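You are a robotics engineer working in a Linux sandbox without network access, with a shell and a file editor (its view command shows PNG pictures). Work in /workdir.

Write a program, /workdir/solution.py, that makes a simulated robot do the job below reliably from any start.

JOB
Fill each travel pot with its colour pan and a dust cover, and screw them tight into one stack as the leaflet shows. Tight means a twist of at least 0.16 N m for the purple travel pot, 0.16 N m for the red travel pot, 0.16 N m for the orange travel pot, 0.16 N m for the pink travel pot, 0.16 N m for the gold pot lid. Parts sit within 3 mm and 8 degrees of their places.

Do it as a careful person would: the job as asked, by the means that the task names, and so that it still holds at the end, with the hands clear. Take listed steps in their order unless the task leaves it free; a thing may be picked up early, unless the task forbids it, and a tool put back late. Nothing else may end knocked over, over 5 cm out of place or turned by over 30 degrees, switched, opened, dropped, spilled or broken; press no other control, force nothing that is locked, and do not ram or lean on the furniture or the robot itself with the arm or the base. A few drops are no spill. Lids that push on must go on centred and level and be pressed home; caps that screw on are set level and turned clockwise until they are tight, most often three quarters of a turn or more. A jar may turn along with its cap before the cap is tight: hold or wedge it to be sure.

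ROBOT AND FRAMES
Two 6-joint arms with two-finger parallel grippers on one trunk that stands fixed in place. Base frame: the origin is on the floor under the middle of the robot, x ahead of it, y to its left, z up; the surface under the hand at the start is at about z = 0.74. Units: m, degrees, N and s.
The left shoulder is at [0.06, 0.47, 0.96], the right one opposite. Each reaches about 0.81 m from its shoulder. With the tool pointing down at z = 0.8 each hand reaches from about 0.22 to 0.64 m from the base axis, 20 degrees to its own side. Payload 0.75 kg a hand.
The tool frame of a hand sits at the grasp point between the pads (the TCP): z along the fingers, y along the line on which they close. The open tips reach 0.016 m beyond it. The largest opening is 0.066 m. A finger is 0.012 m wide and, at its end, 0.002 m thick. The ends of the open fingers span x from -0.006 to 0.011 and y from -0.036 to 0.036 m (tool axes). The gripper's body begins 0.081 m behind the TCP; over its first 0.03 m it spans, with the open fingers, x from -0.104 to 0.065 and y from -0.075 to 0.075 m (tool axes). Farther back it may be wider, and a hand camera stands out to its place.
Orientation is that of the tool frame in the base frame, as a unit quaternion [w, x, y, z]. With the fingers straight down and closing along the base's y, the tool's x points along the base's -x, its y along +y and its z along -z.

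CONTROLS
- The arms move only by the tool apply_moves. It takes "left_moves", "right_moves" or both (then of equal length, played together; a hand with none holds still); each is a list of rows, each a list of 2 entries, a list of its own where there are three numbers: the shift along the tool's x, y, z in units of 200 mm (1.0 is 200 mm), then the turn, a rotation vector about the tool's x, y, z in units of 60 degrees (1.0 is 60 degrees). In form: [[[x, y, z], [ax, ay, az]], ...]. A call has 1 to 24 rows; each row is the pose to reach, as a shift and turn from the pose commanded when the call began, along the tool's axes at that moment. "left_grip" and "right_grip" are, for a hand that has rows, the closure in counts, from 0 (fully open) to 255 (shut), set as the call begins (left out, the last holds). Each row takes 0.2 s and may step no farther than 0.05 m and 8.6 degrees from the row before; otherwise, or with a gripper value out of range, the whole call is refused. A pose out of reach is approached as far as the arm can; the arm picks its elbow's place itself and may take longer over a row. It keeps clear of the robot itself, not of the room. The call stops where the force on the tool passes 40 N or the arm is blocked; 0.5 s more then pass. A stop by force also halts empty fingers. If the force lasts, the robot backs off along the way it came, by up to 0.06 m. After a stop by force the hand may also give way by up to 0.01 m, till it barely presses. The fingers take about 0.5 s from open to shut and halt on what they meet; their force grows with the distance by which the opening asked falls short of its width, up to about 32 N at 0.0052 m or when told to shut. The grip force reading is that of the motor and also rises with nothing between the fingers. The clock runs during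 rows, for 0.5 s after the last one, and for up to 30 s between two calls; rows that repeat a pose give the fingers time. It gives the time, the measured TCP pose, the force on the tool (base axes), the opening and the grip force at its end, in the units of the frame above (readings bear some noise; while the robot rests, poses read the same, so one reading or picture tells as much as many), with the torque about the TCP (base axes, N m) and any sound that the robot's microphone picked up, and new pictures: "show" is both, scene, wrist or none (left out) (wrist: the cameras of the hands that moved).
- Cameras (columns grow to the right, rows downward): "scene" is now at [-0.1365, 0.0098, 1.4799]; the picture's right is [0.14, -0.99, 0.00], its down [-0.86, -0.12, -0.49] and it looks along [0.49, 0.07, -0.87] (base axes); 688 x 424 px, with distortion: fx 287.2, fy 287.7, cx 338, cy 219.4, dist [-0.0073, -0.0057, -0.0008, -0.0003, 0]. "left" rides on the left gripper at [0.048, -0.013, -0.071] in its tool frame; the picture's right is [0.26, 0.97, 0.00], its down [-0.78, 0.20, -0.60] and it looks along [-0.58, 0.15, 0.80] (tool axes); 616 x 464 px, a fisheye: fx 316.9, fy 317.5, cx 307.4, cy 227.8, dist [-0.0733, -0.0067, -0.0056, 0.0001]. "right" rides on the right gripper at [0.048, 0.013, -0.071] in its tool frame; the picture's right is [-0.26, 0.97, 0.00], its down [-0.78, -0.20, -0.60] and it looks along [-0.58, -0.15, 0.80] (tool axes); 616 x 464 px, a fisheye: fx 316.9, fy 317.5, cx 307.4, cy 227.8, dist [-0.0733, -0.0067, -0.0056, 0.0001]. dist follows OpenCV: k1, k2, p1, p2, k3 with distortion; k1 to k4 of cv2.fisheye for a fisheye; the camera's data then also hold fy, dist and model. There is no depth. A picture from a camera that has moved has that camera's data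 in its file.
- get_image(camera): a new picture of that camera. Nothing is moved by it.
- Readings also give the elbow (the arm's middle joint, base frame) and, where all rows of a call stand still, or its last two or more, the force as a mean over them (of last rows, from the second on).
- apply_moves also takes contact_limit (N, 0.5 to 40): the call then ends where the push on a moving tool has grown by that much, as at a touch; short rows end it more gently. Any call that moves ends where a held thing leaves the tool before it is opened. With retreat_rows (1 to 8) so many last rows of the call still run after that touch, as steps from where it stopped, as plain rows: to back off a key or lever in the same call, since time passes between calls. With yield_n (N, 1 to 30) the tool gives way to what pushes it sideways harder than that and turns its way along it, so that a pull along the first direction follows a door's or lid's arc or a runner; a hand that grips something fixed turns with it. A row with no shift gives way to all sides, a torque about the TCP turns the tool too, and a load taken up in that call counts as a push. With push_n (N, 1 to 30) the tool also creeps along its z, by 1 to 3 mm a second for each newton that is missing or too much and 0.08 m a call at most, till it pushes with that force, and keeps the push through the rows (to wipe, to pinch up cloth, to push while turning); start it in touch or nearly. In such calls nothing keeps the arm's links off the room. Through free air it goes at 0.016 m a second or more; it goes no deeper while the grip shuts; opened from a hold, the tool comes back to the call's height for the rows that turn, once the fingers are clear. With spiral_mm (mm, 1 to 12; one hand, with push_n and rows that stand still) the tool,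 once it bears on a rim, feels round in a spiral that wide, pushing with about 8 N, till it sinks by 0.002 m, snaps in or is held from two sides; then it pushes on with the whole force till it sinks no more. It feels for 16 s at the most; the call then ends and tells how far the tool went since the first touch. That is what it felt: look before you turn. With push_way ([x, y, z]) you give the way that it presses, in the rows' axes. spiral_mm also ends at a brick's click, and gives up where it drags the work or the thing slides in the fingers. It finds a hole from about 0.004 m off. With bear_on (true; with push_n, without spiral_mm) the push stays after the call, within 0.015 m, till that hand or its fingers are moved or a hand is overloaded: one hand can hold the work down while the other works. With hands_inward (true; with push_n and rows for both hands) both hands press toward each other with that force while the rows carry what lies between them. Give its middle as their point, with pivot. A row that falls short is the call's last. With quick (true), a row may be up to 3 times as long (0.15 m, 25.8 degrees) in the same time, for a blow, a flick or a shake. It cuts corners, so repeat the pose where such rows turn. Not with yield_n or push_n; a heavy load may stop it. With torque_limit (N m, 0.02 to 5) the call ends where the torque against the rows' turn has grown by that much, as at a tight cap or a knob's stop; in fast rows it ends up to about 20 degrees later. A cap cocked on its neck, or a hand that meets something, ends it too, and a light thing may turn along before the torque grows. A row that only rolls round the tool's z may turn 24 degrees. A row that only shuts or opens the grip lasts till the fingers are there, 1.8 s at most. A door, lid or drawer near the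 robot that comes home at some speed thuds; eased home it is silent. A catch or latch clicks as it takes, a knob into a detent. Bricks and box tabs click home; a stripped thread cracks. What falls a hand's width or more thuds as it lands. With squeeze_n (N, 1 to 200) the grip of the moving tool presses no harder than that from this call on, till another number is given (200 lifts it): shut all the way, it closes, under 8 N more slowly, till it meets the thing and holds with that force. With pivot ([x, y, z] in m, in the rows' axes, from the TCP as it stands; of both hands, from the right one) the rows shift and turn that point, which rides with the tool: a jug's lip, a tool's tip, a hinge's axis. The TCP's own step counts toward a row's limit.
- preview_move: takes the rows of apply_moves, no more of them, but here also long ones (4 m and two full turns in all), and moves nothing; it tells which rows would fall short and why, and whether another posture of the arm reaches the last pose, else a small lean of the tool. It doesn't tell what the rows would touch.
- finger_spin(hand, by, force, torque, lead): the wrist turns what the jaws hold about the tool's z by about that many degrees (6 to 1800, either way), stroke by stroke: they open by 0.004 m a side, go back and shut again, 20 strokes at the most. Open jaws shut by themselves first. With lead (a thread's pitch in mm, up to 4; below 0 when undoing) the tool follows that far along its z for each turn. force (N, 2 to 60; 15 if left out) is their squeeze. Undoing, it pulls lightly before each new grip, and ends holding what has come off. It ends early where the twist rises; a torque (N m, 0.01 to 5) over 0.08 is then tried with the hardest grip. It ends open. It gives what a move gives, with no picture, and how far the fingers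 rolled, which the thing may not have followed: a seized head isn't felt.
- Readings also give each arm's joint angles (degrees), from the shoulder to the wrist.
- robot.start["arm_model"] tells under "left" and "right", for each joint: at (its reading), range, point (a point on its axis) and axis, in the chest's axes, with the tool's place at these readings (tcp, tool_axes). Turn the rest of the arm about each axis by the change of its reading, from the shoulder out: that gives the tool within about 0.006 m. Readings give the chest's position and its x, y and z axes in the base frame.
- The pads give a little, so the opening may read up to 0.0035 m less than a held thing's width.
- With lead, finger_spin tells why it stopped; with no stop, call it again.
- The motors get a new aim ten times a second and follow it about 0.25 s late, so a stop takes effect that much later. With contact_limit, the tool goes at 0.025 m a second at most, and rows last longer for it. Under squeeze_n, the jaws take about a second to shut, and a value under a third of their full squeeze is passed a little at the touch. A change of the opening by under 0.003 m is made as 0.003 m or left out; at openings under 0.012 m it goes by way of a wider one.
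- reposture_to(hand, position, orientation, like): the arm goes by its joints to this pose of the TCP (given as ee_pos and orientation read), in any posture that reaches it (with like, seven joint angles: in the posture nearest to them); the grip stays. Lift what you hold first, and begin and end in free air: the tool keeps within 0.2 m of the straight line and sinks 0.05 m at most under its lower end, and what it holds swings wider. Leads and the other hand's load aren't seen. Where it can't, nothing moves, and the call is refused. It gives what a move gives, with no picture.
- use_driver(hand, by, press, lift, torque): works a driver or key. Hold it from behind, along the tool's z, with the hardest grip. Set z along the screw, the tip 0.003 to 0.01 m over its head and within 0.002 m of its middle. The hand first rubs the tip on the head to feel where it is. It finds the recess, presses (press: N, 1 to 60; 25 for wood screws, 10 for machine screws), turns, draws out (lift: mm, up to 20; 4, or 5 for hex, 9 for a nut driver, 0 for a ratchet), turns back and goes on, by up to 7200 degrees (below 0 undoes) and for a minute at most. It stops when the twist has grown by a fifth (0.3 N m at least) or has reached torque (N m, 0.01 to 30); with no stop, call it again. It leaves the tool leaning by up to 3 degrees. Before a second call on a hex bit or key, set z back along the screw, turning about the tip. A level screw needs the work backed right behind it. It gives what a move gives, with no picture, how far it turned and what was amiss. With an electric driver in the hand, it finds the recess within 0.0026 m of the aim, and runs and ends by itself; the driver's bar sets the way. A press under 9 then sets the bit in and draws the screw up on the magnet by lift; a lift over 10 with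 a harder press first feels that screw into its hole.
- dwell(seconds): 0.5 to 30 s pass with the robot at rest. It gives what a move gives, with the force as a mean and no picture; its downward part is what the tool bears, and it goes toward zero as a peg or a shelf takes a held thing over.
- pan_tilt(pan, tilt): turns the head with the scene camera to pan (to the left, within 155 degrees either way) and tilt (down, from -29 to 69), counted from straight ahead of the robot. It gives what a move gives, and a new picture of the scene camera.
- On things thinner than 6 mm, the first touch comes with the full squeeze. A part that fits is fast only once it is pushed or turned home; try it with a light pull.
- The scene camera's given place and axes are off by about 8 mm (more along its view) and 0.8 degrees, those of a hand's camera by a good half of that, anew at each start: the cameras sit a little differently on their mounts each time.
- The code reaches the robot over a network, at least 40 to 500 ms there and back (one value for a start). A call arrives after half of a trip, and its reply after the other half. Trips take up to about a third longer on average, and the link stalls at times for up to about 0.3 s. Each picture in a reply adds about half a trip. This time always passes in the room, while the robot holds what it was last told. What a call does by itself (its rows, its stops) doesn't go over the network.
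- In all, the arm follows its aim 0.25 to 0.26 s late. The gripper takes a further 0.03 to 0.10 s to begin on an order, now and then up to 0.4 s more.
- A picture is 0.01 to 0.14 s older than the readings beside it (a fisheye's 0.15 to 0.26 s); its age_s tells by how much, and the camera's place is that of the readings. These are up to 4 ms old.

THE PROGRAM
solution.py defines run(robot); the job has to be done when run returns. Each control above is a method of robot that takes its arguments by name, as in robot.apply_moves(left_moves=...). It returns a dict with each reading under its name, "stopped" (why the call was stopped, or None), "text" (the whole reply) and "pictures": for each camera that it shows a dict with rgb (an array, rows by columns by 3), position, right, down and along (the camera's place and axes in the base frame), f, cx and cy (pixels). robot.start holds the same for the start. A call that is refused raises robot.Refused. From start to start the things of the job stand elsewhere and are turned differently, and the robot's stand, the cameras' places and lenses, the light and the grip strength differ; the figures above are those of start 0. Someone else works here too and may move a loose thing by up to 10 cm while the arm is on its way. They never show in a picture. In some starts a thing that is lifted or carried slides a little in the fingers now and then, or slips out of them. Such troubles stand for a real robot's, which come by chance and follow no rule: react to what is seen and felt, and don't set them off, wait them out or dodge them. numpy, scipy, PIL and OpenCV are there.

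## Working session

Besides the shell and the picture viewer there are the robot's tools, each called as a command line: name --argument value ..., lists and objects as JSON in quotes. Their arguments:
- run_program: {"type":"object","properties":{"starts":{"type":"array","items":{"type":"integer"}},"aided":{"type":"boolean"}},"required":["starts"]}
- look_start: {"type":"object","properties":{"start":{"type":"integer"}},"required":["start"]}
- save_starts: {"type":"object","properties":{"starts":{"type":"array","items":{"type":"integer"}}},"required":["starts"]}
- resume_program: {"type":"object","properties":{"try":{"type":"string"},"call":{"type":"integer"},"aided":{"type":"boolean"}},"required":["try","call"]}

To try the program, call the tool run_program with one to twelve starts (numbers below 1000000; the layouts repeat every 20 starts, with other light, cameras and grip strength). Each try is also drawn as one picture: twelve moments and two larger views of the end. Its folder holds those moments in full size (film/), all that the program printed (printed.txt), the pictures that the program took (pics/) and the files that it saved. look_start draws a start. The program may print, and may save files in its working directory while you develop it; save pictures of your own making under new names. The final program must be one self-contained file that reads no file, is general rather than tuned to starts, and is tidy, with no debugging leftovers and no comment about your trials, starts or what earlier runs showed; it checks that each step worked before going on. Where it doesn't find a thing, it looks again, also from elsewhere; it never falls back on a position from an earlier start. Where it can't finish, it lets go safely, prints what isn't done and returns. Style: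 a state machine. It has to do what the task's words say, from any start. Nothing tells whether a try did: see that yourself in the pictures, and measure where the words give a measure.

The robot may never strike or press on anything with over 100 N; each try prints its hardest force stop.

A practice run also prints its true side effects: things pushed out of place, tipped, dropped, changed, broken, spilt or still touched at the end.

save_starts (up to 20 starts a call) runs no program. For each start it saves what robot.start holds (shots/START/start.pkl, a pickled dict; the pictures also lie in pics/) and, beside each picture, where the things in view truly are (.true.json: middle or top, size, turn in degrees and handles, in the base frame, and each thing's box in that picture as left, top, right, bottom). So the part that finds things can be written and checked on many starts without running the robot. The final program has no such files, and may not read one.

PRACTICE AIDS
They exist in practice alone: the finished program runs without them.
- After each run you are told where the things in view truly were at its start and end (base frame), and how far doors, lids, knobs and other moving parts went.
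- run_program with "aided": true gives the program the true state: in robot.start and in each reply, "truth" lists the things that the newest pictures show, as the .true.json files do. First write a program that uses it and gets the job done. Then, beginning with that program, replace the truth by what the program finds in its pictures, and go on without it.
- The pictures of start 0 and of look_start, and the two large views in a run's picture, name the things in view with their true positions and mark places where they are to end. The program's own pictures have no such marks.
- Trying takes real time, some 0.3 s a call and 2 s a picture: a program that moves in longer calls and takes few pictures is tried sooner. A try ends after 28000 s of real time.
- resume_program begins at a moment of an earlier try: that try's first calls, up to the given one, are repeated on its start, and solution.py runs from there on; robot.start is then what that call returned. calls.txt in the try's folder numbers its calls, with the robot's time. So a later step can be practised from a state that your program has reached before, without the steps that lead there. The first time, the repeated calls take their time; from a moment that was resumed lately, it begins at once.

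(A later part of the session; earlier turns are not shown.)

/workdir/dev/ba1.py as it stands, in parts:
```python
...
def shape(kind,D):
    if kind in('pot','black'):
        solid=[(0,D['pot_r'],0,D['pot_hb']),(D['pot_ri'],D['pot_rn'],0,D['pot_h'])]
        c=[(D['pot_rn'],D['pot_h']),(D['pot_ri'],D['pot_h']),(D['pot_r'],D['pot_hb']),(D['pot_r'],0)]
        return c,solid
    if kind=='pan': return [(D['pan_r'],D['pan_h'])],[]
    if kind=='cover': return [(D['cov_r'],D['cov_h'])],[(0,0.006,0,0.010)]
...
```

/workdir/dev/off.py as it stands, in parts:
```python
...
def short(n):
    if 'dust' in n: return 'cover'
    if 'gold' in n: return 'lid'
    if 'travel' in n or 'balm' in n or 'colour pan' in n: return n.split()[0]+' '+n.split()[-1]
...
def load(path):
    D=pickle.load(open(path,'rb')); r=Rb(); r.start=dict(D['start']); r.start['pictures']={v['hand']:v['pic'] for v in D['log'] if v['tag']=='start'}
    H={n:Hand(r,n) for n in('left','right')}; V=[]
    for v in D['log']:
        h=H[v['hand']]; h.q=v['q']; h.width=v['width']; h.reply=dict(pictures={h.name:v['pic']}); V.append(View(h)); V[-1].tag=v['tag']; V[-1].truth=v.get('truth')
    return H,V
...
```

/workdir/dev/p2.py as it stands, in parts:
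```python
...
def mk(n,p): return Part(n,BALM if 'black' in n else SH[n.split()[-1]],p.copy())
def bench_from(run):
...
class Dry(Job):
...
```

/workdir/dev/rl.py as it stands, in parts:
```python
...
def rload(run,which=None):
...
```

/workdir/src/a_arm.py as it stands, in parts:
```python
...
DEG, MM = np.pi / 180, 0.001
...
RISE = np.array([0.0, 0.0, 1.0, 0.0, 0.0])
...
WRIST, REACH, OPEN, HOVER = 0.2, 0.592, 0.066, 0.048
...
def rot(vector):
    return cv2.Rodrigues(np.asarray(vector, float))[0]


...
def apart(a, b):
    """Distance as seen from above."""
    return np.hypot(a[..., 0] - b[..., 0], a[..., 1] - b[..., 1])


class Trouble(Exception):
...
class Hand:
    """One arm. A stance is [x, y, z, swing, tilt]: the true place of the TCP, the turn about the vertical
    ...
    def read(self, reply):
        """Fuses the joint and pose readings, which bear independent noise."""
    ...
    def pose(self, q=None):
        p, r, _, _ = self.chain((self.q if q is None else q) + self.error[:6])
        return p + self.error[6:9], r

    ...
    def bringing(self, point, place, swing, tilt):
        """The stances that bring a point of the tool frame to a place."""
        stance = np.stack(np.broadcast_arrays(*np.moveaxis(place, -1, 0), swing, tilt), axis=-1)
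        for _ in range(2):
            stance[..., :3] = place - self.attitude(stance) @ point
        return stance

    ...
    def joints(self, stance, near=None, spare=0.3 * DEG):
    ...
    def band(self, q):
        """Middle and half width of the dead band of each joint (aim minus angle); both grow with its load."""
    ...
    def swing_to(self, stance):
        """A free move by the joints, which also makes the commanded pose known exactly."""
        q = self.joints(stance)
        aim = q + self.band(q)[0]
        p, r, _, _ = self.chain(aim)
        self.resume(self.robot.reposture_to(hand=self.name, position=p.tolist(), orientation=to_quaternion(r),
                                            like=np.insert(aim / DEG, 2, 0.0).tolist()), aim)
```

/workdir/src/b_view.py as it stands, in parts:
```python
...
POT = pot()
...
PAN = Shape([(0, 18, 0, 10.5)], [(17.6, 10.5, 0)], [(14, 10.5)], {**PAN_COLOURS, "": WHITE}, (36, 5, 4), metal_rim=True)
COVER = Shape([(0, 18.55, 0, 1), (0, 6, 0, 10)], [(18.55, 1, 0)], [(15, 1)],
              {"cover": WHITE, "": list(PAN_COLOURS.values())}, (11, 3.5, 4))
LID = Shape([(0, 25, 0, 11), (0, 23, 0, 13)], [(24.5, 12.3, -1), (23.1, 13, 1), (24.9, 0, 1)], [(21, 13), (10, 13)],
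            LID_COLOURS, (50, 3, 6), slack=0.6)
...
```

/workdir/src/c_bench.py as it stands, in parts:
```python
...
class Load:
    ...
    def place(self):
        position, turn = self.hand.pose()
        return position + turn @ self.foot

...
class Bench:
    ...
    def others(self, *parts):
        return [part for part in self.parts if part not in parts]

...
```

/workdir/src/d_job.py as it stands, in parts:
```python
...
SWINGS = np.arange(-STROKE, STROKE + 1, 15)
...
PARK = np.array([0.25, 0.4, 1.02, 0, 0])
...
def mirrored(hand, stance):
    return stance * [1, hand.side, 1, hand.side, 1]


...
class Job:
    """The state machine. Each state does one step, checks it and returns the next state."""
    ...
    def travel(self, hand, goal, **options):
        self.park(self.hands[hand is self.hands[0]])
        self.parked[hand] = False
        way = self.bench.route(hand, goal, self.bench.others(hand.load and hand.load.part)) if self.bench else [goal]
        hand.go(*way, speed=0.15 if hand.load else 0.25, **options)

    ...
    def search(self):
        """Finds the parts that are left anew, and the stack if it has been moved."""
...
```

View /workdir/view/a.png

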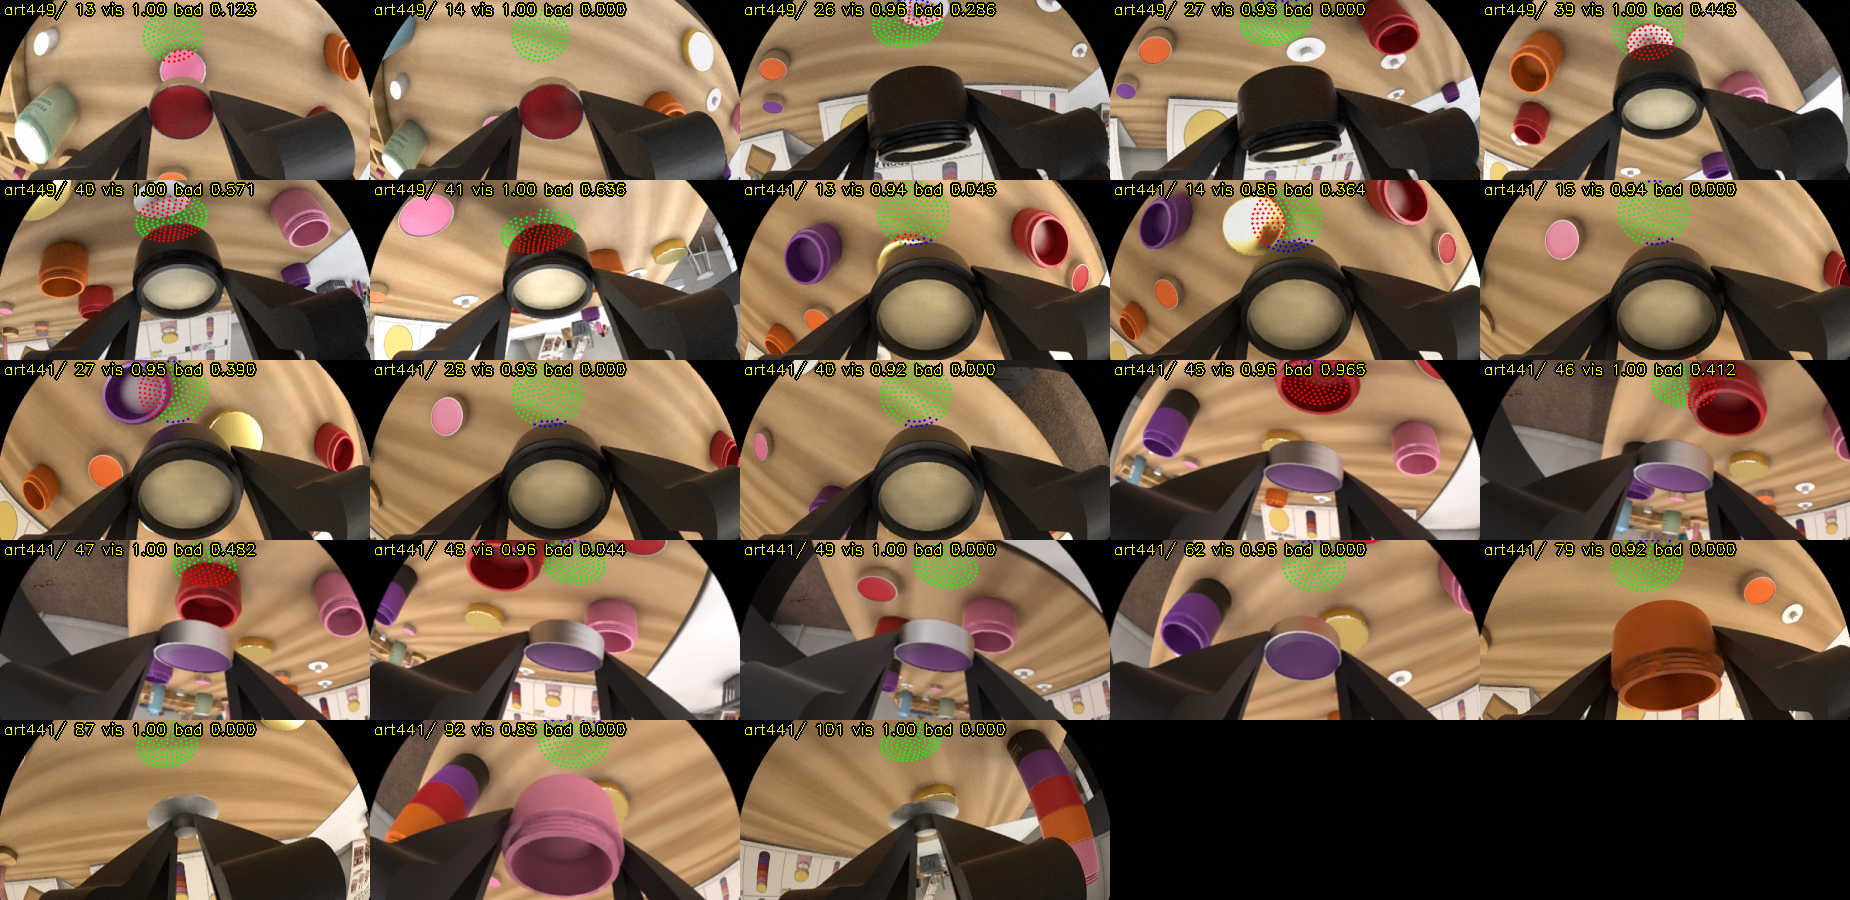

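```bash
cd /workdir; cat > dev/f1.py <<'E'
# collects views with a load, with the true foot in the tool frame
exec(open('dev/rl.py').read().split("if __name__")[0])
SH={'pot':POT,'pan':PAN,'cover':COVER,'lid':LID}; CZ={'pot':0.0156,'pan':0.005,'cover':0.005,'lid':0.0062}
out=[]
for r in sorted(os.listdir('runs')):
    if r<'027' or not os.path.exists(f'runs/{r}/log.pkl'): continue
    D=pickle.load(open(f'runs/{r}/log.pkl','rb'))
    if not D['log']: continue
    H,_=rload(r+'/',[])
    for k,v in enumerate(D['log']):
        if not v.get('load') or not v.get('truth') or v['tag'] not in('put','fill','set_on'): continue
        nm,foot,axis=v['load']; h=H[v['hand']]; h.error=v['error']; p,R=h.pose(v['q']); kind=nm.split()[-1]
        T=[t for t in v['truth'] if short(t['name'])==nm]
        if not T: continue
        c=p+R@(foot+axis*CZ[kind]); t=min(T,key=lambda t:np.linalg.norm(np.array(t['centre'])-c)); d=np.array(t['centre'])-c
        out.append((r,k,nm,v['tag'],R.T@d,t['tilt'],v['width'],np.degrees(np.arctan2(-axis[0],-axis[2]))))
pickle.dump(out,open('/tmp/f1.pkl','wb'))
print(len(out),len(set(o[0] for o in out)))
for o in out:
    if np.linalg.norm(o[4])>0.0065 or o[5]>8: print(o[0],o[1],o[2],o[3],(1000*o[4]).round(1),'true tilt',o[5],'w',o[6],'grip tilt %.0f'%o[7])
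E
python3 dev/f1.py
```

```text
1052 51
027_start126 29 red pan fill [ 2.7 -4.4 -0.6] true tilt 15 w 0.0343 grip tilt 15
027_start126 43 cover put [ 4.   5.4 -0.8] true tilt 0 w 0.0101 grip tilt -0
027_start128 45 cover fill [ 0.5 -1.4  0.5] true tilt 9 w 0.0105 grip tilt 8
027_start128 56 cover fill [ 0.2 -1.5 -0.6] true tilt 14 w 0.0105 grip tilt 15
027_start131 48 cover fill [-0.7  0.6  0.6] true tilt 15 w 0.01 grip tilt 15
027_start131 56 pink pan fill [-0.1  1.3  0.6] true tilt 15 w 0.0346 grip tilt 15
027_start132 34 cover fill [-2.1  2.2  0.3] true tilt 15 w 0.0107 grip tilt 15
027_start132 41 orange pan fill [-2.7  1.8  0.9] true tilt 15 w 0.0344 grip tilt 15
027_start133 13 pink pot put [-3.2 -8.3  0.2] true tilt 0 w 0.0492 grip tilt 0
027_start133 15 black pot put [-2.6 -7.   0.5] true tilt 0 w 0.0492 grip tilt 0
027_start133 17 purple pot put [-6.  -3.6  2.7] true tilt 0 w 0.0492 grip tilt 33
027_start133 19 purple pot set_on [7.1 4.8 0.5] true tilt 0 w 0.0488 grip tilt -0
027_start133 22 purple pan fill [-3.1 -7.6 -0.5] true tilt 0 w 0.0344 grip tilt -0
027_start133 25 cover fill [-3.5 -7.3  0.4] true tilt 0 w 0.0104 grip tilt 0
027_start133 28 red pot put [ 1.  -8.  -1.9] true tilt 0 w 0.0492 grip tilt 45
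027_start133 30 red pot set_on [ 6.7  4.3 -0.6] true tilt 1 w 0.0492 grip tilt -0
027_start133 33 red pan fill [-3.4 -7.1 -0.1] true tilt 0 w 0.0344 grip tilt -0
027_start133 36 cover fill [-3.9 -7.3  0.5] true tilt 1 w 0.0107 grip tilt 0
027_start133 39 orange pot put [ 0.5 -7.9 -0.8] true tilt 0 w 0.0485 grip tilt 45
027_start133 41 orange pot set_on [ 6.5  4.6 -0.5] true tilt 0 w 0.0488 grip tilt -0
027_start133 44 orange pan fill [-3.4 -7.3  0.3] true tilt 0 w 0.0344 grip tilt -0
027_start133 47 cover fill [-4.6 -7.3  0.5] true tilt 1 w 0.0104 grip tilt 0
027_start133 50 pink pot set_on [ 5.2  3.9 -1.2] true tilt 0 w 0.0492 grip tilt 0
027_start133 52 pink pot set_on [6.1 5.1 0.9] true tilt 0 w 0.0492 grip tilt -0
027_start133 55 pink pan put [-3.  10.2  0.9] true tilt 1 w 0.0344 grip tilt 27
027_start133 57 pink pan fill [ 4.4 -6.9  0.5] true tilt 0 w 0.0344 grip tilt 0
027_start133 60 cover put [-1.8  9.2 -0. ] true tilt 0 w 0.0107 grip tilt -0
027_start133 62 cover fill [ 2.5 -7.9 -0.1] true tilt 0 w 0.0107 grip tilt 0
027_start133 65 lid put [-4.2 -6.5  1.5] true tilt 0 w 0.0492 grip tilt 27
027_start133 67 lid set_on [ 5.5  4.8 -1.6] true tilt 0 w 0.0488 grip tilt 0
027_start134 32 cover fill [-1.2 -3.1  0.3] true tilt 15 w 0.0102 grip tilt 15
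027_start134 55 cover put [-5.7  4.2  3.9] true tilt 1 w 0.0102 grip tilt 15
027_start134 73 lid put [-3.9  5.   6.4] true tilt 1 w 0.0483 grip tilt 45
028_start200 69 pink pan fill [-2.5  1.2  0.4] true tilt 15 w 0.0342 grip tilt 15
028_start201 26 purple pan put [ 2.  -4.8 -4.1] true tilt 0 w 0.0343 grip tilt 39
028_start201 28 purple pan fill [ 3.4 -3.8 -1.5] true tilt 15 w 0.0343 grip tilt 15
028_start201 37 red pan fill [ 3.8  2.2 -0.6] true tilt 15 w 0.0343 grip tilt 15
028_start201 43 orange pot put [ 7.9 -0.6 -1. ] true tilt 3 w 0.0485 grip tilt 27
028_start203 30 purple pan fill [-4.1  3.4 -0.4] true tilt 15 w 0.0346 grip tilt 15
028_start203 45 cover fill [-2.7  2.9 -0.2] true tilt 16 w 0.0104 grip tilt 15
028_start204 44 red pan fill [-5.9 -0.6 -0.3] true tilt 15 w 0.0342 grip tilt 15
028_start204 61 cover fill [-1.4 -3.8 -0.8] true tilt 14 w 0.0106 grip tilt 15
028_start204 72 cover fill [-1.   0.1  1.5] true tilt 15 w 0.0106 grip tilt 15
028_start205 55 orange pan fill [ 2.6 -2.6 -0.1] true tilt 15 w 0.0341 grip tilt 15
028_start207 62 cover fill [-1.9  5.4 -0.2] true tilt 15 w 0.0104 grip tilt 15
028_start209 17 black pot put [ 0.3 -3.7 23.4] true tilt 0 w 0.0415 grip tilt 0
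028_start209 47 orange pot set_on [3.3 2.9 5.7] true tilt 1 w 0.0479 grip tilt -0
028_start209 51 orange pan fill [-2.3 -3.1  0.6] true tilt 15 w 0.0344 grip tilt 15
028_start209 72 lid put [-7.   1.4  5. ] true tilt 1 w 0.0487 grip tilt 33
028_start216 13 cover put [-4.3  6.9  0.3] true tilt 0 w 0.0104 grip tilt 0
028_start216 17 purple pot put [ 6.8 -3.9 -0.2] true tilt 0 w 0.0492 grip tilt 8
028_start216 22 purple pan fill [-3.6  6.  -0.3] true tilt 15 w 0.0342 grip tilt 15
028_start216 25 cover fill [-4.9  5.8  0.2] true tilt 0 w 0.0104 grip tilt -0
028_start216 28 red pot put [ 7.2 -2.9  0.1] true tilt 0 w 0.0492 grip tilt 0
028_start216 33 red pan put [9.  0.1 0.2] true tilt 0 w 0.0344 grip tilt 0
028_start216 35 red pan fill [-5.3  6.2 -0.5] true tilt 0 w 0.0344 grip tilt -0
028_start216 41 orange pot put [-4.4 -6.2  2. ] true tilt 1 w 0.0492 grip tilt 33
028_start216 43 orange pot set_on [ 1.9 -6.3  0.5] true tilt 1 w 0.0488 grip tilt 0
028_start216 46 orange pan put [ 5.8  2.3 -2.7] true tilt 1 w 0.0342 grip tilt 33
028_start216 48 orange pan fill [-4.9  6.1  0.3] true tilt 0 w 0.0342 grip tilt -0
028_start216 51 cover fill [-5.3  6.8  0.2] true tilt 0 w 0.0104 grip tilt 0
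028_start216 54 pink pot put [7.2 0.7 9.4] true tilt 1 w 0.0486 grip tilt 0
028_start216 56 pink pot set_on [ 0.5 -6.9 -0.7] true tilt 0 w 0.049 grip tilt -0
028_start216 59 pink pan fill [-4.1  6.7  0. ] true tilt 8 w 0.0344 grip tilt 8
028_start216 62 cover put [ 8.8 -0.1 -0.5] true tilt 0 w 0.0106 grip tilt 8
028_start216 64 cover fill [-3.9  6.9  0.1] true tilt 0 w 0.0106 grip tilt -0
028_start216 67 lid set_on [ 1.7 -6.8  2.1] true tilt 1 w 0.0488 grip tilt 0
028_start217 15 purple pot put [-8.7  3.   1.9] true tilt 0 w 0.049 grip tilt 21
028_start217 20 purple pan fill [-6.8  0.1 -1.9] true tilt 0 w 0.0345 grip tilt -0
028_start217 23 cover fill [-6.6 -0.1 -0.7] true tilt 0 w 0.0105 grip tilt 0
028_start217 26 red pot put [-5.7  4.2  1.7] true tilt 1 w 0.049 grip tilt 21
028_start217 39 orange pot put [-7.2  0.1  0.3] true tilt 0 w 0.049 grip tilt 8
028_start217 45 orange pan fill [-7.2  1.2 -0.3] true tilt 8 w 0.0343 grip tilt 8
028_start217 54 pink pan fill [-7.5 -1.  -0.4] true tilt 0 w 0.0345 grip tilt 0
028_start217 59 cover fill [-3.9  4.9 -0.4] true tilt 14 w 0.0103 grip tilt 15
028_start218 29 red pan put [-6.5 -2.9  2.5] true tilt 1 w 0.0344 grip tilt 27
028_start218 34 cover fill [-3.6 -2.1  0.1] true tilt 15 w 0.0105 grip tilt 15
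028_start218 43 cover fill [-4.2 -1.9 -0.6] true tilt 15 w 0.0105 grip tilt 15
028_start219 46 cover fill [-0.   0.2 -0.5] true tilt 12 w 0.0103 grip tilt 15
034_start202 55 orange pot put [-1.3 -6.5 -1.3] true tilt 0 w 0.0492 grip tilt 8
034_start206 29 red pan fill [ 1.6 -4.9 -1. ] true tilt 14 w 0.0346 grip tilt 15
034_start206 52 pink pan put [ 4.6  5.7 -1.7] true tilt 0 w 0.0342 grip tilt -0
034_start319 13 black pot put [-0.  -0.7  7. ] true tilt 2 w 0.0488 grip tilt 0
034_start319 20 purple pan fill [ 0.  -0.   2.6] true tilt 9 w 0.034 grip tilt 8
034_start319 45 cover fill [-0.7 -0.6 -0.5] true tilt 14 w 0.0104 grip tilt 15
034_start321 18 purple pan put [-0.5 -6.8 -0.9] true tilt 0 w 0.0343 grip tilt 39
034_start321 20 purple pan fill [ 1.2  5.4 -0.9] true tilt 15 w 0.0344 grip tilt 15
034_start321 26 red pot set_on [-6.3  1.9 -1.1] true tilt 0 w 0.0491 grip tilt -0
034_start321 29 red pan fill [ 5.3 -0.1 -0.7] true tilt 15 w 0.0344 grip tilt 15
034_start321 35 orange pot put [ 5.3 -2.5 -3.2] true tilt 0 w 0.0487 grip tilt 27
034_start321 40 orange pan fill [3.9 0.4 0.2] true tilt 15 w 0.0342 grip tilt 15
034_start372 48 cover fill [-2.1  2.1 -0. ] true tilt 15 w 0.0104 grip tilt 15
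034_start372 54 orange pan fill [-2.   1.1  0.5] true tilt 15 w 0.0342 grip tilt 15
034_start379 57 cover fill [-0.2  0.3 -0.4] true tilt 15 w 0.0106 grip tilt 15
034_start390 50 orange pan fill [-0.8 -1.5  0.6] true tilt 15 w 0.0343 grip tilt 15
036_start405 40 orange pot set_on [-4.6  2.4  7.2] true tilt 0 w 0.049 grip tilt 0
036_start407 15 black pot put [-5.2  5.   1.1] true tilt 0 w 0.0478 grip tilt 8
036_start407 33 purple pot set_on [-2.7 -6.2 -0.6] true tilt 1 w 0.0485 grip tilt 0
036_start407 34 purple pot put [-5.8  4.7  0.2] true tilt 0 w 0.0485 grip tilt 0
036_start407 48 purple pot put [-4.5  4.8 -0.3] true tilt 0 w 0.0485 grip tilt 0
036_start407 103 purple pot set_on [-2.2 -6.7 -0.7] true tilt 3 w 0.0483 grip tilt 0
036_start407 118 purple pot put [-4.1  5.  -0.3] true tilt 0 w 0.0483 grip tilt -0
036_start407 131 purple pot set_on [-3.2 -5.7 -0.5] true tilt 1 w 0.0475 grip tilt 0
036_start407 132 purple pot put [-6.4  4.   0.7] true tilt 1 w 0.0474 grip tilt 0
037_start407 60 cover fill [ 2.6  6.3 -1.9] true tilt 14 w 0.0106 grip tilt 15
037_start412 43 cover fill [-3.3  1.7  0.6] true tilt 15 w 0.0103 grip tilt 15
037_start412 49 orange pan fill [-3.7  1.5  0.1] true tilt 15 w 0.034 grip tilt 15
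037_start413 13 pink pot put [-2.  -7.9 -0.1] true tilt 0 w 0.0492 grip tilt -0
037_start413 15 black pot put [-2.5 -6.7  0.6] true tilt 0 w 0.049 grip tilt 0
037_start413 17 purple pot put [-5.5 -4.7  2.5] true tilt 0 w 0.0486 grip tilt 33
037_start413 19 purple pot set_on [5.  4.6 0.5] true tilt 0 w 0.0488 grip tilt -0
037_start413 22 purple pan fill [-4.2 -6.8 -0.2] true tilt 0 w 0.0342 grip tilt 0
037_start413 25 cover fill [-3.  -6.2  0.1] true tilt 1 w 0.0102 grip tilt 0
037_start413 28 red pot put [ 0.  -8.  -1.3] true tilt 0 w 0.049 grip tilt 45
037_start413 30 red pot set_on [5.5 4.4 0.6] true tilt 0 w 0.049 grip tilt 0
037_start413 33 red pan fill [-4.1 -6.1 -0.8] true tilt 0 w 0.0342 grip tilt 0
037_start413 36 cover fill [-3.1 -7.2  0.2] true tilt 1 w 0.0106 grip tilt 0
037_start413 39 orange pot put [ 0.2 -7.6 -1.7] true tilt 1 w 0.0483 grip tilt 45
037_start413 41 orange pot set_on [ 5.2  4.6 -0.2] true tilt 0 w 0.0489 grip tilt 0
037_start413 44 orange pan fill [-5.  -6.4  1.3] true tilt 0 w 0.0345 grip tilt 0
037_start413 47 cover fill [-4.1 -6.3 -0.1] true tilt 0 w 0.0102 grip tilt 0
037_start413 50 pink pot set_on [ 5.2  3.9 -0.9] true tilt 0 w 0.0488 grip tilt 0
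037_start413 53 pink pan put [-4.8  6.4  2.5] true tilt 0 w 0.0343 grip tilt 27
037_start413 55 pink pan fill [-2.  -6.5 -0.6] true tilt 0 w 0.0343 grip tilt -0
037_start413 58 cover fill [-4.  -6.8 -0.5] true tilt 15 w 0.0106 grip tilt 15
037_start413 61 lid put [-3.3 -5.6  0.9] true tilt 0 w 0.049 grip tilt 27
037_start413 63 lid set_on [ 5.2  4.1 -1. ] true tilt 0 w 0.049 grip tilt 0
037_start414 32 cover fill [ 0.6 -3.2  0.3] true tilt 15 w 0.01 grip tilt 15
037_start414 61 lid put [-5.4  3.   5.6] true tilt 1 w 0.0486 grip tilt 45
037_start415 62 cover fill [-1.7 -1.7 -0.4] true tilt 9 w 0.0101 grip tilt 8
037_start416 13 pink pot put [10.5  3.1 -0.4] true tilt 0 w 0.049 grip tilt -0
037_start416 15 black pot put [8.3 0.4 0.9] true tilt 0 w 0.049 grip tilt -0
037_start416 17 purple pot put [10.7  5.5 -2.2] true tilt 0 w 0.049 grip tilt 8
037_start416 19 purple pot set_on [-6.4  3.9  0.6] true tilt 0 w 0.049 grip tilt 0
037_start416 22 purple pan put [-4.9  5.5  1.2] true tilt 1 w 0.0343 grip tilt 33
037_start416 24 purple pan fill [ 8.7  0.4 -1.7] true tilt 15 w 0.0343 grip tilt 15
037_start416 30 red pot set_on [-6.3  4.  -0.2] true tilt 1 w 0.049 grip tilt 0
037_start416 33 red pan fill [1.  8.4 0.2] true tilt 0 w 0.0343 grip tilt -0
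037_start416 36 cover fill [ 6.7  0.7 -0.5] true tilt 16 w 0.0102 grip tilt 15
037_start416 39 orange pot put [-5.8  5.3  5.1] true tilt 0 w 0.0486 grip tilt 45
037_start416 41 orange pot set_on [-7.2  4.4 -0.3] true tilt 0 w 0.0483 grip tilt 0
037_start416 44 orange pan put [ 7.1  5.4 -5.5] true tilt 0 w 0.0343 grip tilt 33
037_start416 46 orange pan fill [7.  0.1 0.9] true tilt 8 w 0.0343 grip tilt 8
037_start416 51 cover fill [ 6.6 -1.5 -0.4] true tilt 8 w 0.0102 grip tilt 8
037_start416 54 pink pot set_on [-6.6  4.   0.1] true tilt 0 w 0.049 grip tilt 0
037_start416 59 pink pan fill [ 7.4 -2.3 -0.6] true tilt 8 w 0.0343 grip tilt 8
037_start416 64 cover fill [ 7.5 -1.7  0.5] true tilt 8 w 0.0105 grip tilt 8
037_start416 69 lid put [10.4  0.3 -3.2] true tilt 0 w 0.0483 grip tilt 8
037_start416 71 lid set_on [-7.2  4.4 -1.6] true tilt 0 w 0.0483 grip tilt 0
037_start417 13 black pot put [-7.4 -1.7 -0.7] true tilt 0 w 0.0484 grip tilt 8
037_start417 15 purple pot put [-7.3  2.1  1.6] true tilt 0 w 0.0491 grip tilt 21
037_start417 23 cover fill [-6.7 -1.3 -0.7] true tilt 0 w 0.0105 grip tilt 0
037_start417 26 red pot put [-5.4  3.3  1.8] true tilt 0 w 0.0488 grip tilt 21
037_start417 34 cover fill [-6.7 -1.5 -1.3] true tilt 0 w 0.0105 grip tilt -0
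037_start417 39 orange pot put [-7.9 -0.2  1.5] true tilt 0 w 0.0491 grip tilt 15
037_start417 41 orange pot set_on [ 6.8 -1.  -0.8] true tilt 1 w 0.0491 grip tilt 0
037_start417 44 orange pan fill [-7.3  0.  -0.5] true tilt 0 w 0.0343 grip tilt 0
037_start417 50 pink pot set_on [ 6.7 -0.1 -1.1] true tilt 1 w 0.0491 grip tilt -0
037_start417 53 pink pan fill [-6.8 -2.3 -0.5] true tilt 1 w 0.0343 grip tilt 0
037_start417 56 cover put [-1.6  6.3 -0.4] true tilt 0 w 0.0101 grip tilt 39
037_start417 58 cover fill [-6.9 -0.5  0.3] true tilt 1 w 0.0101 grip tilt -0
037_start417 61 lid put [-3.5  6.  -1.3] true tilt 1 w 0.0488 grip tilt 39
037_start417 63 lid set_on [ 6.5 -0.8 -1. ] true tilt 1 w 0.0488 grip tilt 0
037_start418 34 cover fill [-2.3 -1.4  0.4] true tilt 16 w 0.0104 grip tilt 15
037_start418 43 cover fill [-2.6 -1.1  0.5] true tilt 15 w 0.0101 grip tilt 15
037_start418 64 cover fill [-2.4 -0.6  0.2] true tilt 14 w 0.0106 grip tilt 15
037_start419 45 cover fill [-0.7  0.2 -0.3] true tilt 14 w 0.0105 grip tilt 15
037_start420 61 pink pan fill [-1.9  0.9 -0.4] true tilt 16 w 0.0343 grip tilt 15
037_start421 18 purple pan put [ 1.9 -5.1 -4.6] true tilt 1 w 0.0343 grip tilt 39
037_start421 20 purple pan fill [ 4.  -3.2  0.7] true tilt 15 w 0.0342 grip tilt 15
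037_start421 48 orange pot put [ 6.  -1.  -3.4] true tilt 0 w 0.0488 grip tilt 27
037_start421 53 orange pan fill [3.6 1.5 0. ] true tilt 15 w 0.0342 grip tilt 15
038_start413 13 pink pot put [-3.1 -7.8  0.5] true tilt 0 w 0.0492 grip tilt 0
038_start413 15 black pot put [-4.2 -7.   0.1] true tilt 0 w 0.0489 grip tilt -0
038_start413 17 purple pot put [-6.3 -3.5  2.5] true tilt 0 w 0.0486 grip tilt 33
038_start413 22 purple pan fill [-4.1 -6.8 -0.1] true tilt 1 w 0.0342 grip tilt 0
038_start413 25 cover fill [-3.5 -7.4  0.6] true tilt 1 w 0.0105 grip tilt 0
038_start413 28 red pot put [ 0.3 -8.7 -1. ] true tilt 1 w 0.049 grip tilt 45
038_start413 30 red pot set_on [6.3 4.5 0.3] true tilt 1 w 0.049 grip tilt -0
038_start413 33 red pan fill [-4.3 -6.9 -0.3] true tilt 0 w 0.0342 grip tilt -0
038_start413 36 cover fill [-4.  -6.8  0.4] true tilt 0 w 0.0106 grip tilt 0
038_start413 39 orange pot put [ 1.5 -8.2 -1.2] true tilt 1 w 0.0483 grip tilt 45
038_start413 41 orange pot set_on [6.2 3.6 0. ] true tilt 0 w 0.0484 grip tilt -0
038_start413 46 orange pan fill [-4.9 -6.7  1.2] true tilt 0 w 0.0343 grip tilt 0
038_start413 49 cover fill [-3.7 -7.2  0.3] true tilt 1 w 0.0102 grip tilt 0
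038_start413 56 pink pan put [-2.3  9.2  0.4] true tilt 0 w 0.0343 grip tilt 27
038_start413 58 pink pan fill [-4.8 -6.8 -0. ] true tilt 0 w 0.0343 grip tilt 0
038_start413 61 cover fill [-3.6 -7.1 -0. ] true tilt 15 w 0.0106 grip tilt 15
038_start413 64 lid put [-6.2 -6.5  2. ] true tilt 1 w 0.0489 grip tilt 27
038_start413 66 lid set_on [ 6.3  3.6 -0.6] true tilt 1 w 0.049 grip tilt 0
038_start422 39 orange pot put [-1.7 -6.3 -2.1] true tilt 0 w 0.0493 grip tilt 8
038_start422 51 cover put [ 4.8 -2.1 -5.5] true tilt 1 w 0.0106 grip tilt 33
038_start422 61 pink pan fill [-2.  -6.4 -1.2] true tilt 1 w 0.0343 grip tilt -0
038_start422 69 lid set_on [5.8 5.1 6. ] true tilt 3 w 0.0484 grip tilt -0
041_start81011 67 pink pan fill [-1.6 -0.  -0.4] true tilt 15 w 0.0342 grip tilt 15
043_start81011 48 cover fill [2.2 0.8 0.4] true tilt 15 w 0.0102 grip tilt 15
043_start81011 56 pink pan fill [-2.   1.9  0.6] true tilt 15 w 0.0342 grip tilt 15
044_start436 13 cover put [-5.1  8.7 -2.2] true tilt 1 w 0.0103 grip tilt 0
044_start436 14 cover put [-4.6  7.8 -1.9] true tilt 1 w 0.0103 grip tilt -1
044_start436 26 black pot put [ 6.5 -9.7 -6. ] true tilt 0 w 0.0486 grip tilt 45
044_start436 38 black pot put [  5.9 -10.1  -5.6] true tilt 0 w 0.0486 grip tilt 45
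044_start436 57 purple pan fill [-2.8  6.  -1.1] true tilt 15 w 0.0343 grip tilt 15
044_start436 72 cover fill [-5.7  4.7 -0.5] true tilt 0 w 0.0103 grip tilt -0
044_start436 75 red pot put [ 7.  -1.3 -0.5] true tilt 1 w 0.0491 grip tilt 0
044_start436 77 red pot set_on [ 2.7 -6.   1.8] true tilt 3 w 0.0486 grip tilt -0
044_start436 83 red pan fill [-5.1  6.4 -1. ] true tilt 1 w 0.0343 grip tilt 0
044_start436 86 cover fill [-4.8  6.1 -0.2] true tilt 1 w 0.0105 grip tilt 0
044_start436 89 orange pot put [-5.9 -6.   2.8] true tilt 1 w 0.0491 grip tilt 33
044_start436 91 orange pot set_on [ 0.7 -7.1  0.5] true tilt 1 w 0.0486 grip tilt 0
044_start436 93 orange pot set_on [ 0.5 -6.7  1.1] true tilt 1 w 0.0483 grip tilt -0
044_start436 97 orange pan put [ 5.8  3.2 -2.9] true tilt 0 w 0.0343 grip tilt 33
044_start436 99 orange pan fill [-4.5  6.7  0.2] true tilt 0 w 0.0343 grip tilt 0
044_start436 102 cover fill [-4.3  6.3 -0.1] true tilt 0 w 0.01 grip tilt 0
044_start436 105 pink pot put [6.5 1.4 0.2] true tilt 0 w 0.0491 grip tilt 0
044_start436 107 pink pot set_on [ 0.2 -6.8 -0.3] true tilt 0 w 0.0491 grip tilt 0
044_start436 110 pink pan fill [-3.6  6.9 -0.6] true tilt 8 w 0.0343 grip tilt 8
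044_start436 113 cover put [ 6.7  1.  -1.4] true tilt 1 w 0.0105 grip tilt 8
044_start436 115 cover fill [-3.5  6.2 -1.1] true tilt 8 w 0.01 grip tilt 8
044_start436 118 lid set_on [ 1.3 -7.1 -0.3] true tilt 0 w 0.0489 grip tilt 0
044_start441 73 red pan fill [ 3.5  2.1 -0.6] true tilt 15 w 0.0343 grip tilt 15
044_start441 84 orange pan fill [ 1.5  2.3 -0. ] true tilt 15 w 0.0343 grip tilt 15
044_start449 39 black pot put [ 6.9 -4.  18. ] true tilt 1 w 0.0473 grip tilt 21
044_start449 40 black pot put [21.  -4.1 24. ] true tilt 21 w 0.047 grip tilt 42
044_start449 41 black pot put [30.5  1.7 26.4] true tilt 24 w 0.0473 grip tilt 50
```

```bash
cd /workdir; cat > dev/f2.py <<'E'
import re,os,numpy as np
N=0;DW=[];runs=0
for r in sorted(os.listdir('runs')):
    if r<'024' or not os.path.exists(f'runs/{r}/trace.txt'): continue
    L=open(f'runs/{r}/trace.txt').read().split('\n'); runs+=1
    for i,l in enumerate(L):
        if not l.startswith('PICK'): continue
        ws=[];j=i+1;end='';lift=None
        while j<len(L) and not L[j].startswith(('PICK','RECOVER')) and 'held:' not in L[j] and 'find_load failed' not in L[j]:
            m=re.search(r'^  #\d+ \S+ (\w) st \[([^\]]*)\] w (\S+)',L[j])
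            if m and m[1]==l.split()[2][0]: ws.append(float(m[3])); end=L[j][L[j].index(' M ')+3:].split(']',1)[1].strip()[:70]
            if L[j].startswith(('PUT','FILL','SET_ON')) and lift is None: lift=len(ws)-1
            j+=1
        if j>=len(L): continue
        if lift is None:
            if end: print(r,l[:24],'AT LIFT',ws[-3:],end)
            continue
        N+=1; d=re.search(r' d \[([^\]]*)\]',L[j]); d=np.array(d[1].split(),float) if d else None
        g,a,b=ws[lift-1],ws[lift],ws[-1]; DW.append((a-g,b-a))
        if d is None or np.linalg.norm(d)>4 or g-a>0.5 or a-b>0.5: print(r,l[5:24],'w',g,a,b,L[j][:22].strip(),d,re.sub(r'\s+',' ',(re.search(r'axis.*',L[j]) or [''])[0]),end)
print(runs,N,np.percentile(DW,[0.5,2,50,98,99.5],axis=0).T.round(1))
E
python3 dev/f2.py | cut -c1-190
```

```text
024_start1 9 right pink pot re w 48.6 48.6 48.4 held: support 0.96 [2.97 0.01 3.43] axis [-3.54 -0.39] was [ 0.13 -0.14] 
024_start16 9 left pink pot rea w 47.6 47.6 47.6 NOTE find_load failed None  
024_start7 12 left lid real 12 w 48.9 48.9 48.9 held: support 0.98 [-3.38  0.47  2.79] axis [-13.28 -0.77] was [-14.87 -0.12] 
027_start134 12 left lid real 11 w 48.3 48.3 48.3 held: support 0.94 [-2.16  0.54  8.18] axis [-43.49 0.56] was [-40.65 0.09] 
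028_start207 3 right red pot rea w 48.4 48.4 48.4 held: support 0.94 [ 2.23 -0.08  3.56] axis [-4.42 -0.2 ] was [0.1 0.04] 
028_start209 0 right black pot r w 48.8 41.5 41.5 NOTE find_load failed None  
028_start209 6 right orange pot  w 49.3 49.3 47.9 held: support 0.95 [1.1  0.11 5.37] axis [1.64 0.06] was [0.25 0.07] 
028_start209 12 left lid real 12 w 48.7 48.7 48.7 held: support 0.96 [-3.36  0.09  4.83] axis [-31.08 0.47] was [-31.49 0.07] 
028_start216 9 left pink pot rea w 49.2 48.6 48.6 held: support 0.80 [-0.21  0.07  8.43] axis [-1.36 0.13] was [-0.09 -0.07] 
028_start219 12 left lid real 12 w 48.4 48.4 48.4 held: support 0.86 [-2.27 -0.05  3.47] axis [-32.07 0.06] was [-31.36 0.2 ] 
034_start315 12 right lid real 1 w 48.3 48.3 48.3 held: support 0.85 [ 0.36 -0.18  4.49] axis [-0.65 0.89] was [-0.08 0.12] 
034_start319 0 right black pot r w 49.0 48.8 48.8 held: support 0.70 [ 0.2  -0.52  7.81] axis [-5.92 0.83] was [-0.06 -0.07] 
034_start319 1 right purple pan  w 34.2 34.2 34.0 held: support 0.94 [-0.78 -0.22  4.41] axis [-9.24 -0.01] was [-7.96 0.12] 
034_start321 12 right lid real 1 w 48.4 48.4 48.4 held: support 0.87 [-3.94 -0.66  4.31] axis [-0.1 1.33] was [-0.23 -0.03] 
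034_start379 9 left pink pot rea w 49.4 49.4 49.4 held: support 0.85 [-5.41  0.04  2.96] axis [-36.31 0.11] was [-36.27 0.04] 
036_start405 6 right orange pot  w 49.3 49.0 49.0 held: support 0.97 [-2.05  0.12  7.38] axis [ 0.74 -0.36] was [-0.2 0.35] 
036_start407 0 right black pot r w 47.8 47.8 47.8 NOTE find_load failed None  
036_start407 0 right purple pot  w 49.0 49.0 49.0 NOTE find_load failed None  
036_start407 0 right purple pot  w 48.5 48.5 48.5 NOTE find_load failed None  
036_start407 0 right purple pot  w 48.5 48.5 48.5 NOTE find_load failed None  
036_start407 0 right purple pot  w 48.5 48.5 48.5 NOTE find_load failed None  
036_start407 0 right purple pot  w 48.5 48.5 48.5 NOTE find_load failed None  
036_start407 0 right purple pot  w 48.3 48.3 48.3 NOTE find_load failed None  
036_start407 0 right purple pot  w 48.3 48.3 48.3 NOTE find_load failed None  
036_start407 0 right purple pot  w 48.3 48.3 48.3 NOTE find_load failed None  
036_start407 0 right purple pot  w 48.3 48.3 47.5 NOTE find_load failed None  
037_start414 12 left lid real 11 w 48.6 48.6 48.6 held: support 0.95 [-3.4   0.44  8.89] axis [-44.52 0.93] was [-40.71 -0.09] 
038_start422 12 left lid real 13 w 49.1 49.1 48.4 held: support 0.81 [2.68 0.12 7.52] axis [-3.46 -0.23] was [0.24 0.18] 
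044_start436 0 left black pot re w 48.6 48.6 48.6 RECOVER 0  real 187 None  
044_start436 0 left black pot re w 48.6 48.6 48.6 RECOVER 0  real 279 None  
044_start441 12 right lid real 1 w 48.5 48.5 48.5 held: support 0.91 [-3.45 -0.66  2.8 ] axis [0.9 0.38] was [-0.17 0.25] 
044_start449 0 right black pot r w 48.6 47.3 47.3 held: support 0.56 [-8.52 -0.   -7.58] axis [-38.6 0.76] was [-20.21 0.07] 
73 1356 [[-0.2  0.   0.   0.   0. ]
 [-0.4 -0.2  0.   0.   0.1]]
```

```bash
cd /workdir; cat > dev/k1.py <<'E'
# kinematic dry run: real travel/put/free with a perfect arm; reports how near the wrist comes to flipping
exec(open('dev/p2.py').read().split("if __name__=='__main__' and len(sys.argv)>1")[0])
REC=[]
def _send(self,aims,width=None,picture=False):
    for a in aims: REC.append(a-self.band(a)[0])
    self.aim=aims[-1]; self.q=self.aim-self.band(self.aim)[0]; self.q=self.aim-self.band(self.q)[0]
    if width is not None: self.width=width if width else self.want
Hand.send=_send; Hand.learn_play=lambda *a:None
def _swing(self,st): self.q=self.joints(st); self.aim=self.q+self.band(self.q)[0]
Hand.swing_to=_swing
class View:
    def __init__(s,h): s.hand=h
    def hide(s,l): pass
    def bare(s,*a): return True
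class Kin(Dry):
    pick=Job.pick; put=Job.put
    def find_part(s,v,part): v.hand.want=part.shape.width-0.001; s.held=part; return part
    def find_load(s,v): return True
    def note(s,what,f,*a):
        REC.clear(); err=''
        try: f(*a)
        except Trouble as e: err=str(e)
        q=np.array(REC)/DEG if REC else np.zeros((1,6))+[0,0,0,0,90,0]
        s.log.append((what,err,q[:,4].min(),abs(q[:,3]).max(),abs(np.diff(q[:,3])).max() if len(q)>1 else 0))
        if err or q[:,4].min()<0 or abs(q[:,3]).max()>100:
            for h in s.hands: h.load=None; h.swing_to(mirrored(h,PARK))
        return not err
    def carry(s,part,plan):
        if not plan: raise Trouble('no way')
        hand,st,spot,swing=plan; s.out.append('->')
        what=f'{hand.name[0]} {part.name} d{apart(part.place,hand.shoulder):.2f} {st[3]:.0f}/{st[4]:.0f} -> d{apart(spot,hand.shoulder):.2f} {swing:.0f}'
        if s.rng.random()<s.chance:
            old=part.place.copy(); s.pick(hand,part,st); tilt=min(st[4],45); pitch=s.rng.choice([0,0,-20,-10,10,20])
            try: s.travel(hand,hand.bringing(hand.load.foot,spot,swing,tilt)+0.05*RISE)
            except Trouble: pass
            hand.load.axis=rot([0,pitch*DEG,0])@hand.load.axis
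            s.note(f'FREE {what} pitch {pitch}',s.free,hand); part.place=old; hand.load=None
        s.note('carry '+what,Job.carry,s,part,plan); part.place=spot
    def set_on(s):
        s.note('tostack',s.look_at_stack,SWINGS); s.builder.load=None; s.builder.width=OPEN
        return Dry.set_on(s)
    fill=set_on
runs=sorted(r+'/' for r in os.listdir('runs') if r[:3] in('023','024'))
a,n=int(sys.argv[1]),int(sys.argv[2]); rng=np.random.default_rng(a); LOG=[]
for r in runs[a::2]:
    H,b,D=bench_from(r)
    for t in range(n):
        b2=copy.copy(b); b2.parts=[mk(p.name,p.place) for p in b.parts]
        dd=lambda p:min(apart(p,h.shoulder) for h in H.values())
        for _ in range(4000*(t>0)):
            part=b2.parts[rng.integers(len(b2.parts))]
            an=rng.uniform(0,7); p=part.place+rng.uniform(.04,.1)*np.array([np.cos(an),np.sin(an),0])
            if (0.716 if t==1 else 0)<dd(p)<0.731 and apart(b.spots,p).min()<0.012 and all(apart(p,o.place)>o.shape.radius+part.shape.radius+0.012 for o in b2.others(part)): part.place=p; break
        j=Kin(H,b2,0,t); j.log=[]; j.chance=0.5; j.parked=dict.fromkeys(j.hands,True); st=j.choose_site
        for h in j.hands: h.load=None; h.width=OPEN; h.swing_to(mirrored(h,PARK))
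        try:
            while st and len(j.out)<60: st=st()
        except Trouble as e: print(r,t,'TROUBLE',e)
        for l in j.log:
            if l[1] or l[2]<5 or l[3]>92: print(r,t,l[0],l[1],'min q4 %.0f max q3 %.0f step %.0f'%l[2:],flush=True)
        LOG+=j.log
print({k:sum(l[0].startswith(k) for l in LOG) for k in('carry','FREE','tostack')})
E
(python3 dev/k1.py 0 3 > /tmp/k1a.txt 2>&1 &  python3 dev/k1.py 1 3 > /tmp/k1b.txt 2>&1; wait); cat /tmp/k1a.txt /tmp/k1b.txt | cut -c1-150 | head -90
```

```text
023_start10/ 2 FREE r purple pan d0.70 0/45 -> d0.54 -50 pitch 20 a joint is at its end min q4 46 max q3 63 step 1
023_start12/ 1 FREE l purple pan d0.72 0/45 -> d0.55 -40 pitch 20  min q4 33 max q3 106 step 10
023_start14/ 1 FREE l lid d0.73 10/52 -> d0.69 -10 pitch 20  min q4 19 max q3 140 step 28
024_start16/ 1 FREE r orange pot d0.73 -10/52 -> d0.71 -20 pitch 20  min q4 16 max q3 126 step 22
024_start4/ 1 FREE l orange pot d0.72 0/52 -> d0.65 -30 pitch 20  min q4 19 max q3 138 step 25
{'carry': 226, 'FREE': 105, 'tostack': 390}
023_start13/ 1 TROUBLE no way
023_start13/ 2 FREE r red pot d0.70 10/45 -> d0.55 40 pitch 20  min q4 34 max q3 108 step 10
024_start17/ 0 carry r orange pot d0.72 -10/52 -> d0.54 40  min q4 5 max q3 78 step 26
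024_start17/ 1 carry r orange pot d0.72 -10/52 -> d0.54 40  min q4 5 max q3 78 step 26
024_start19/ 1 TROUBLE no way
024_start3/ 1 TROUBLE no way
{'carry': 202, 'FREE': 90, 'tostack': 360}
```

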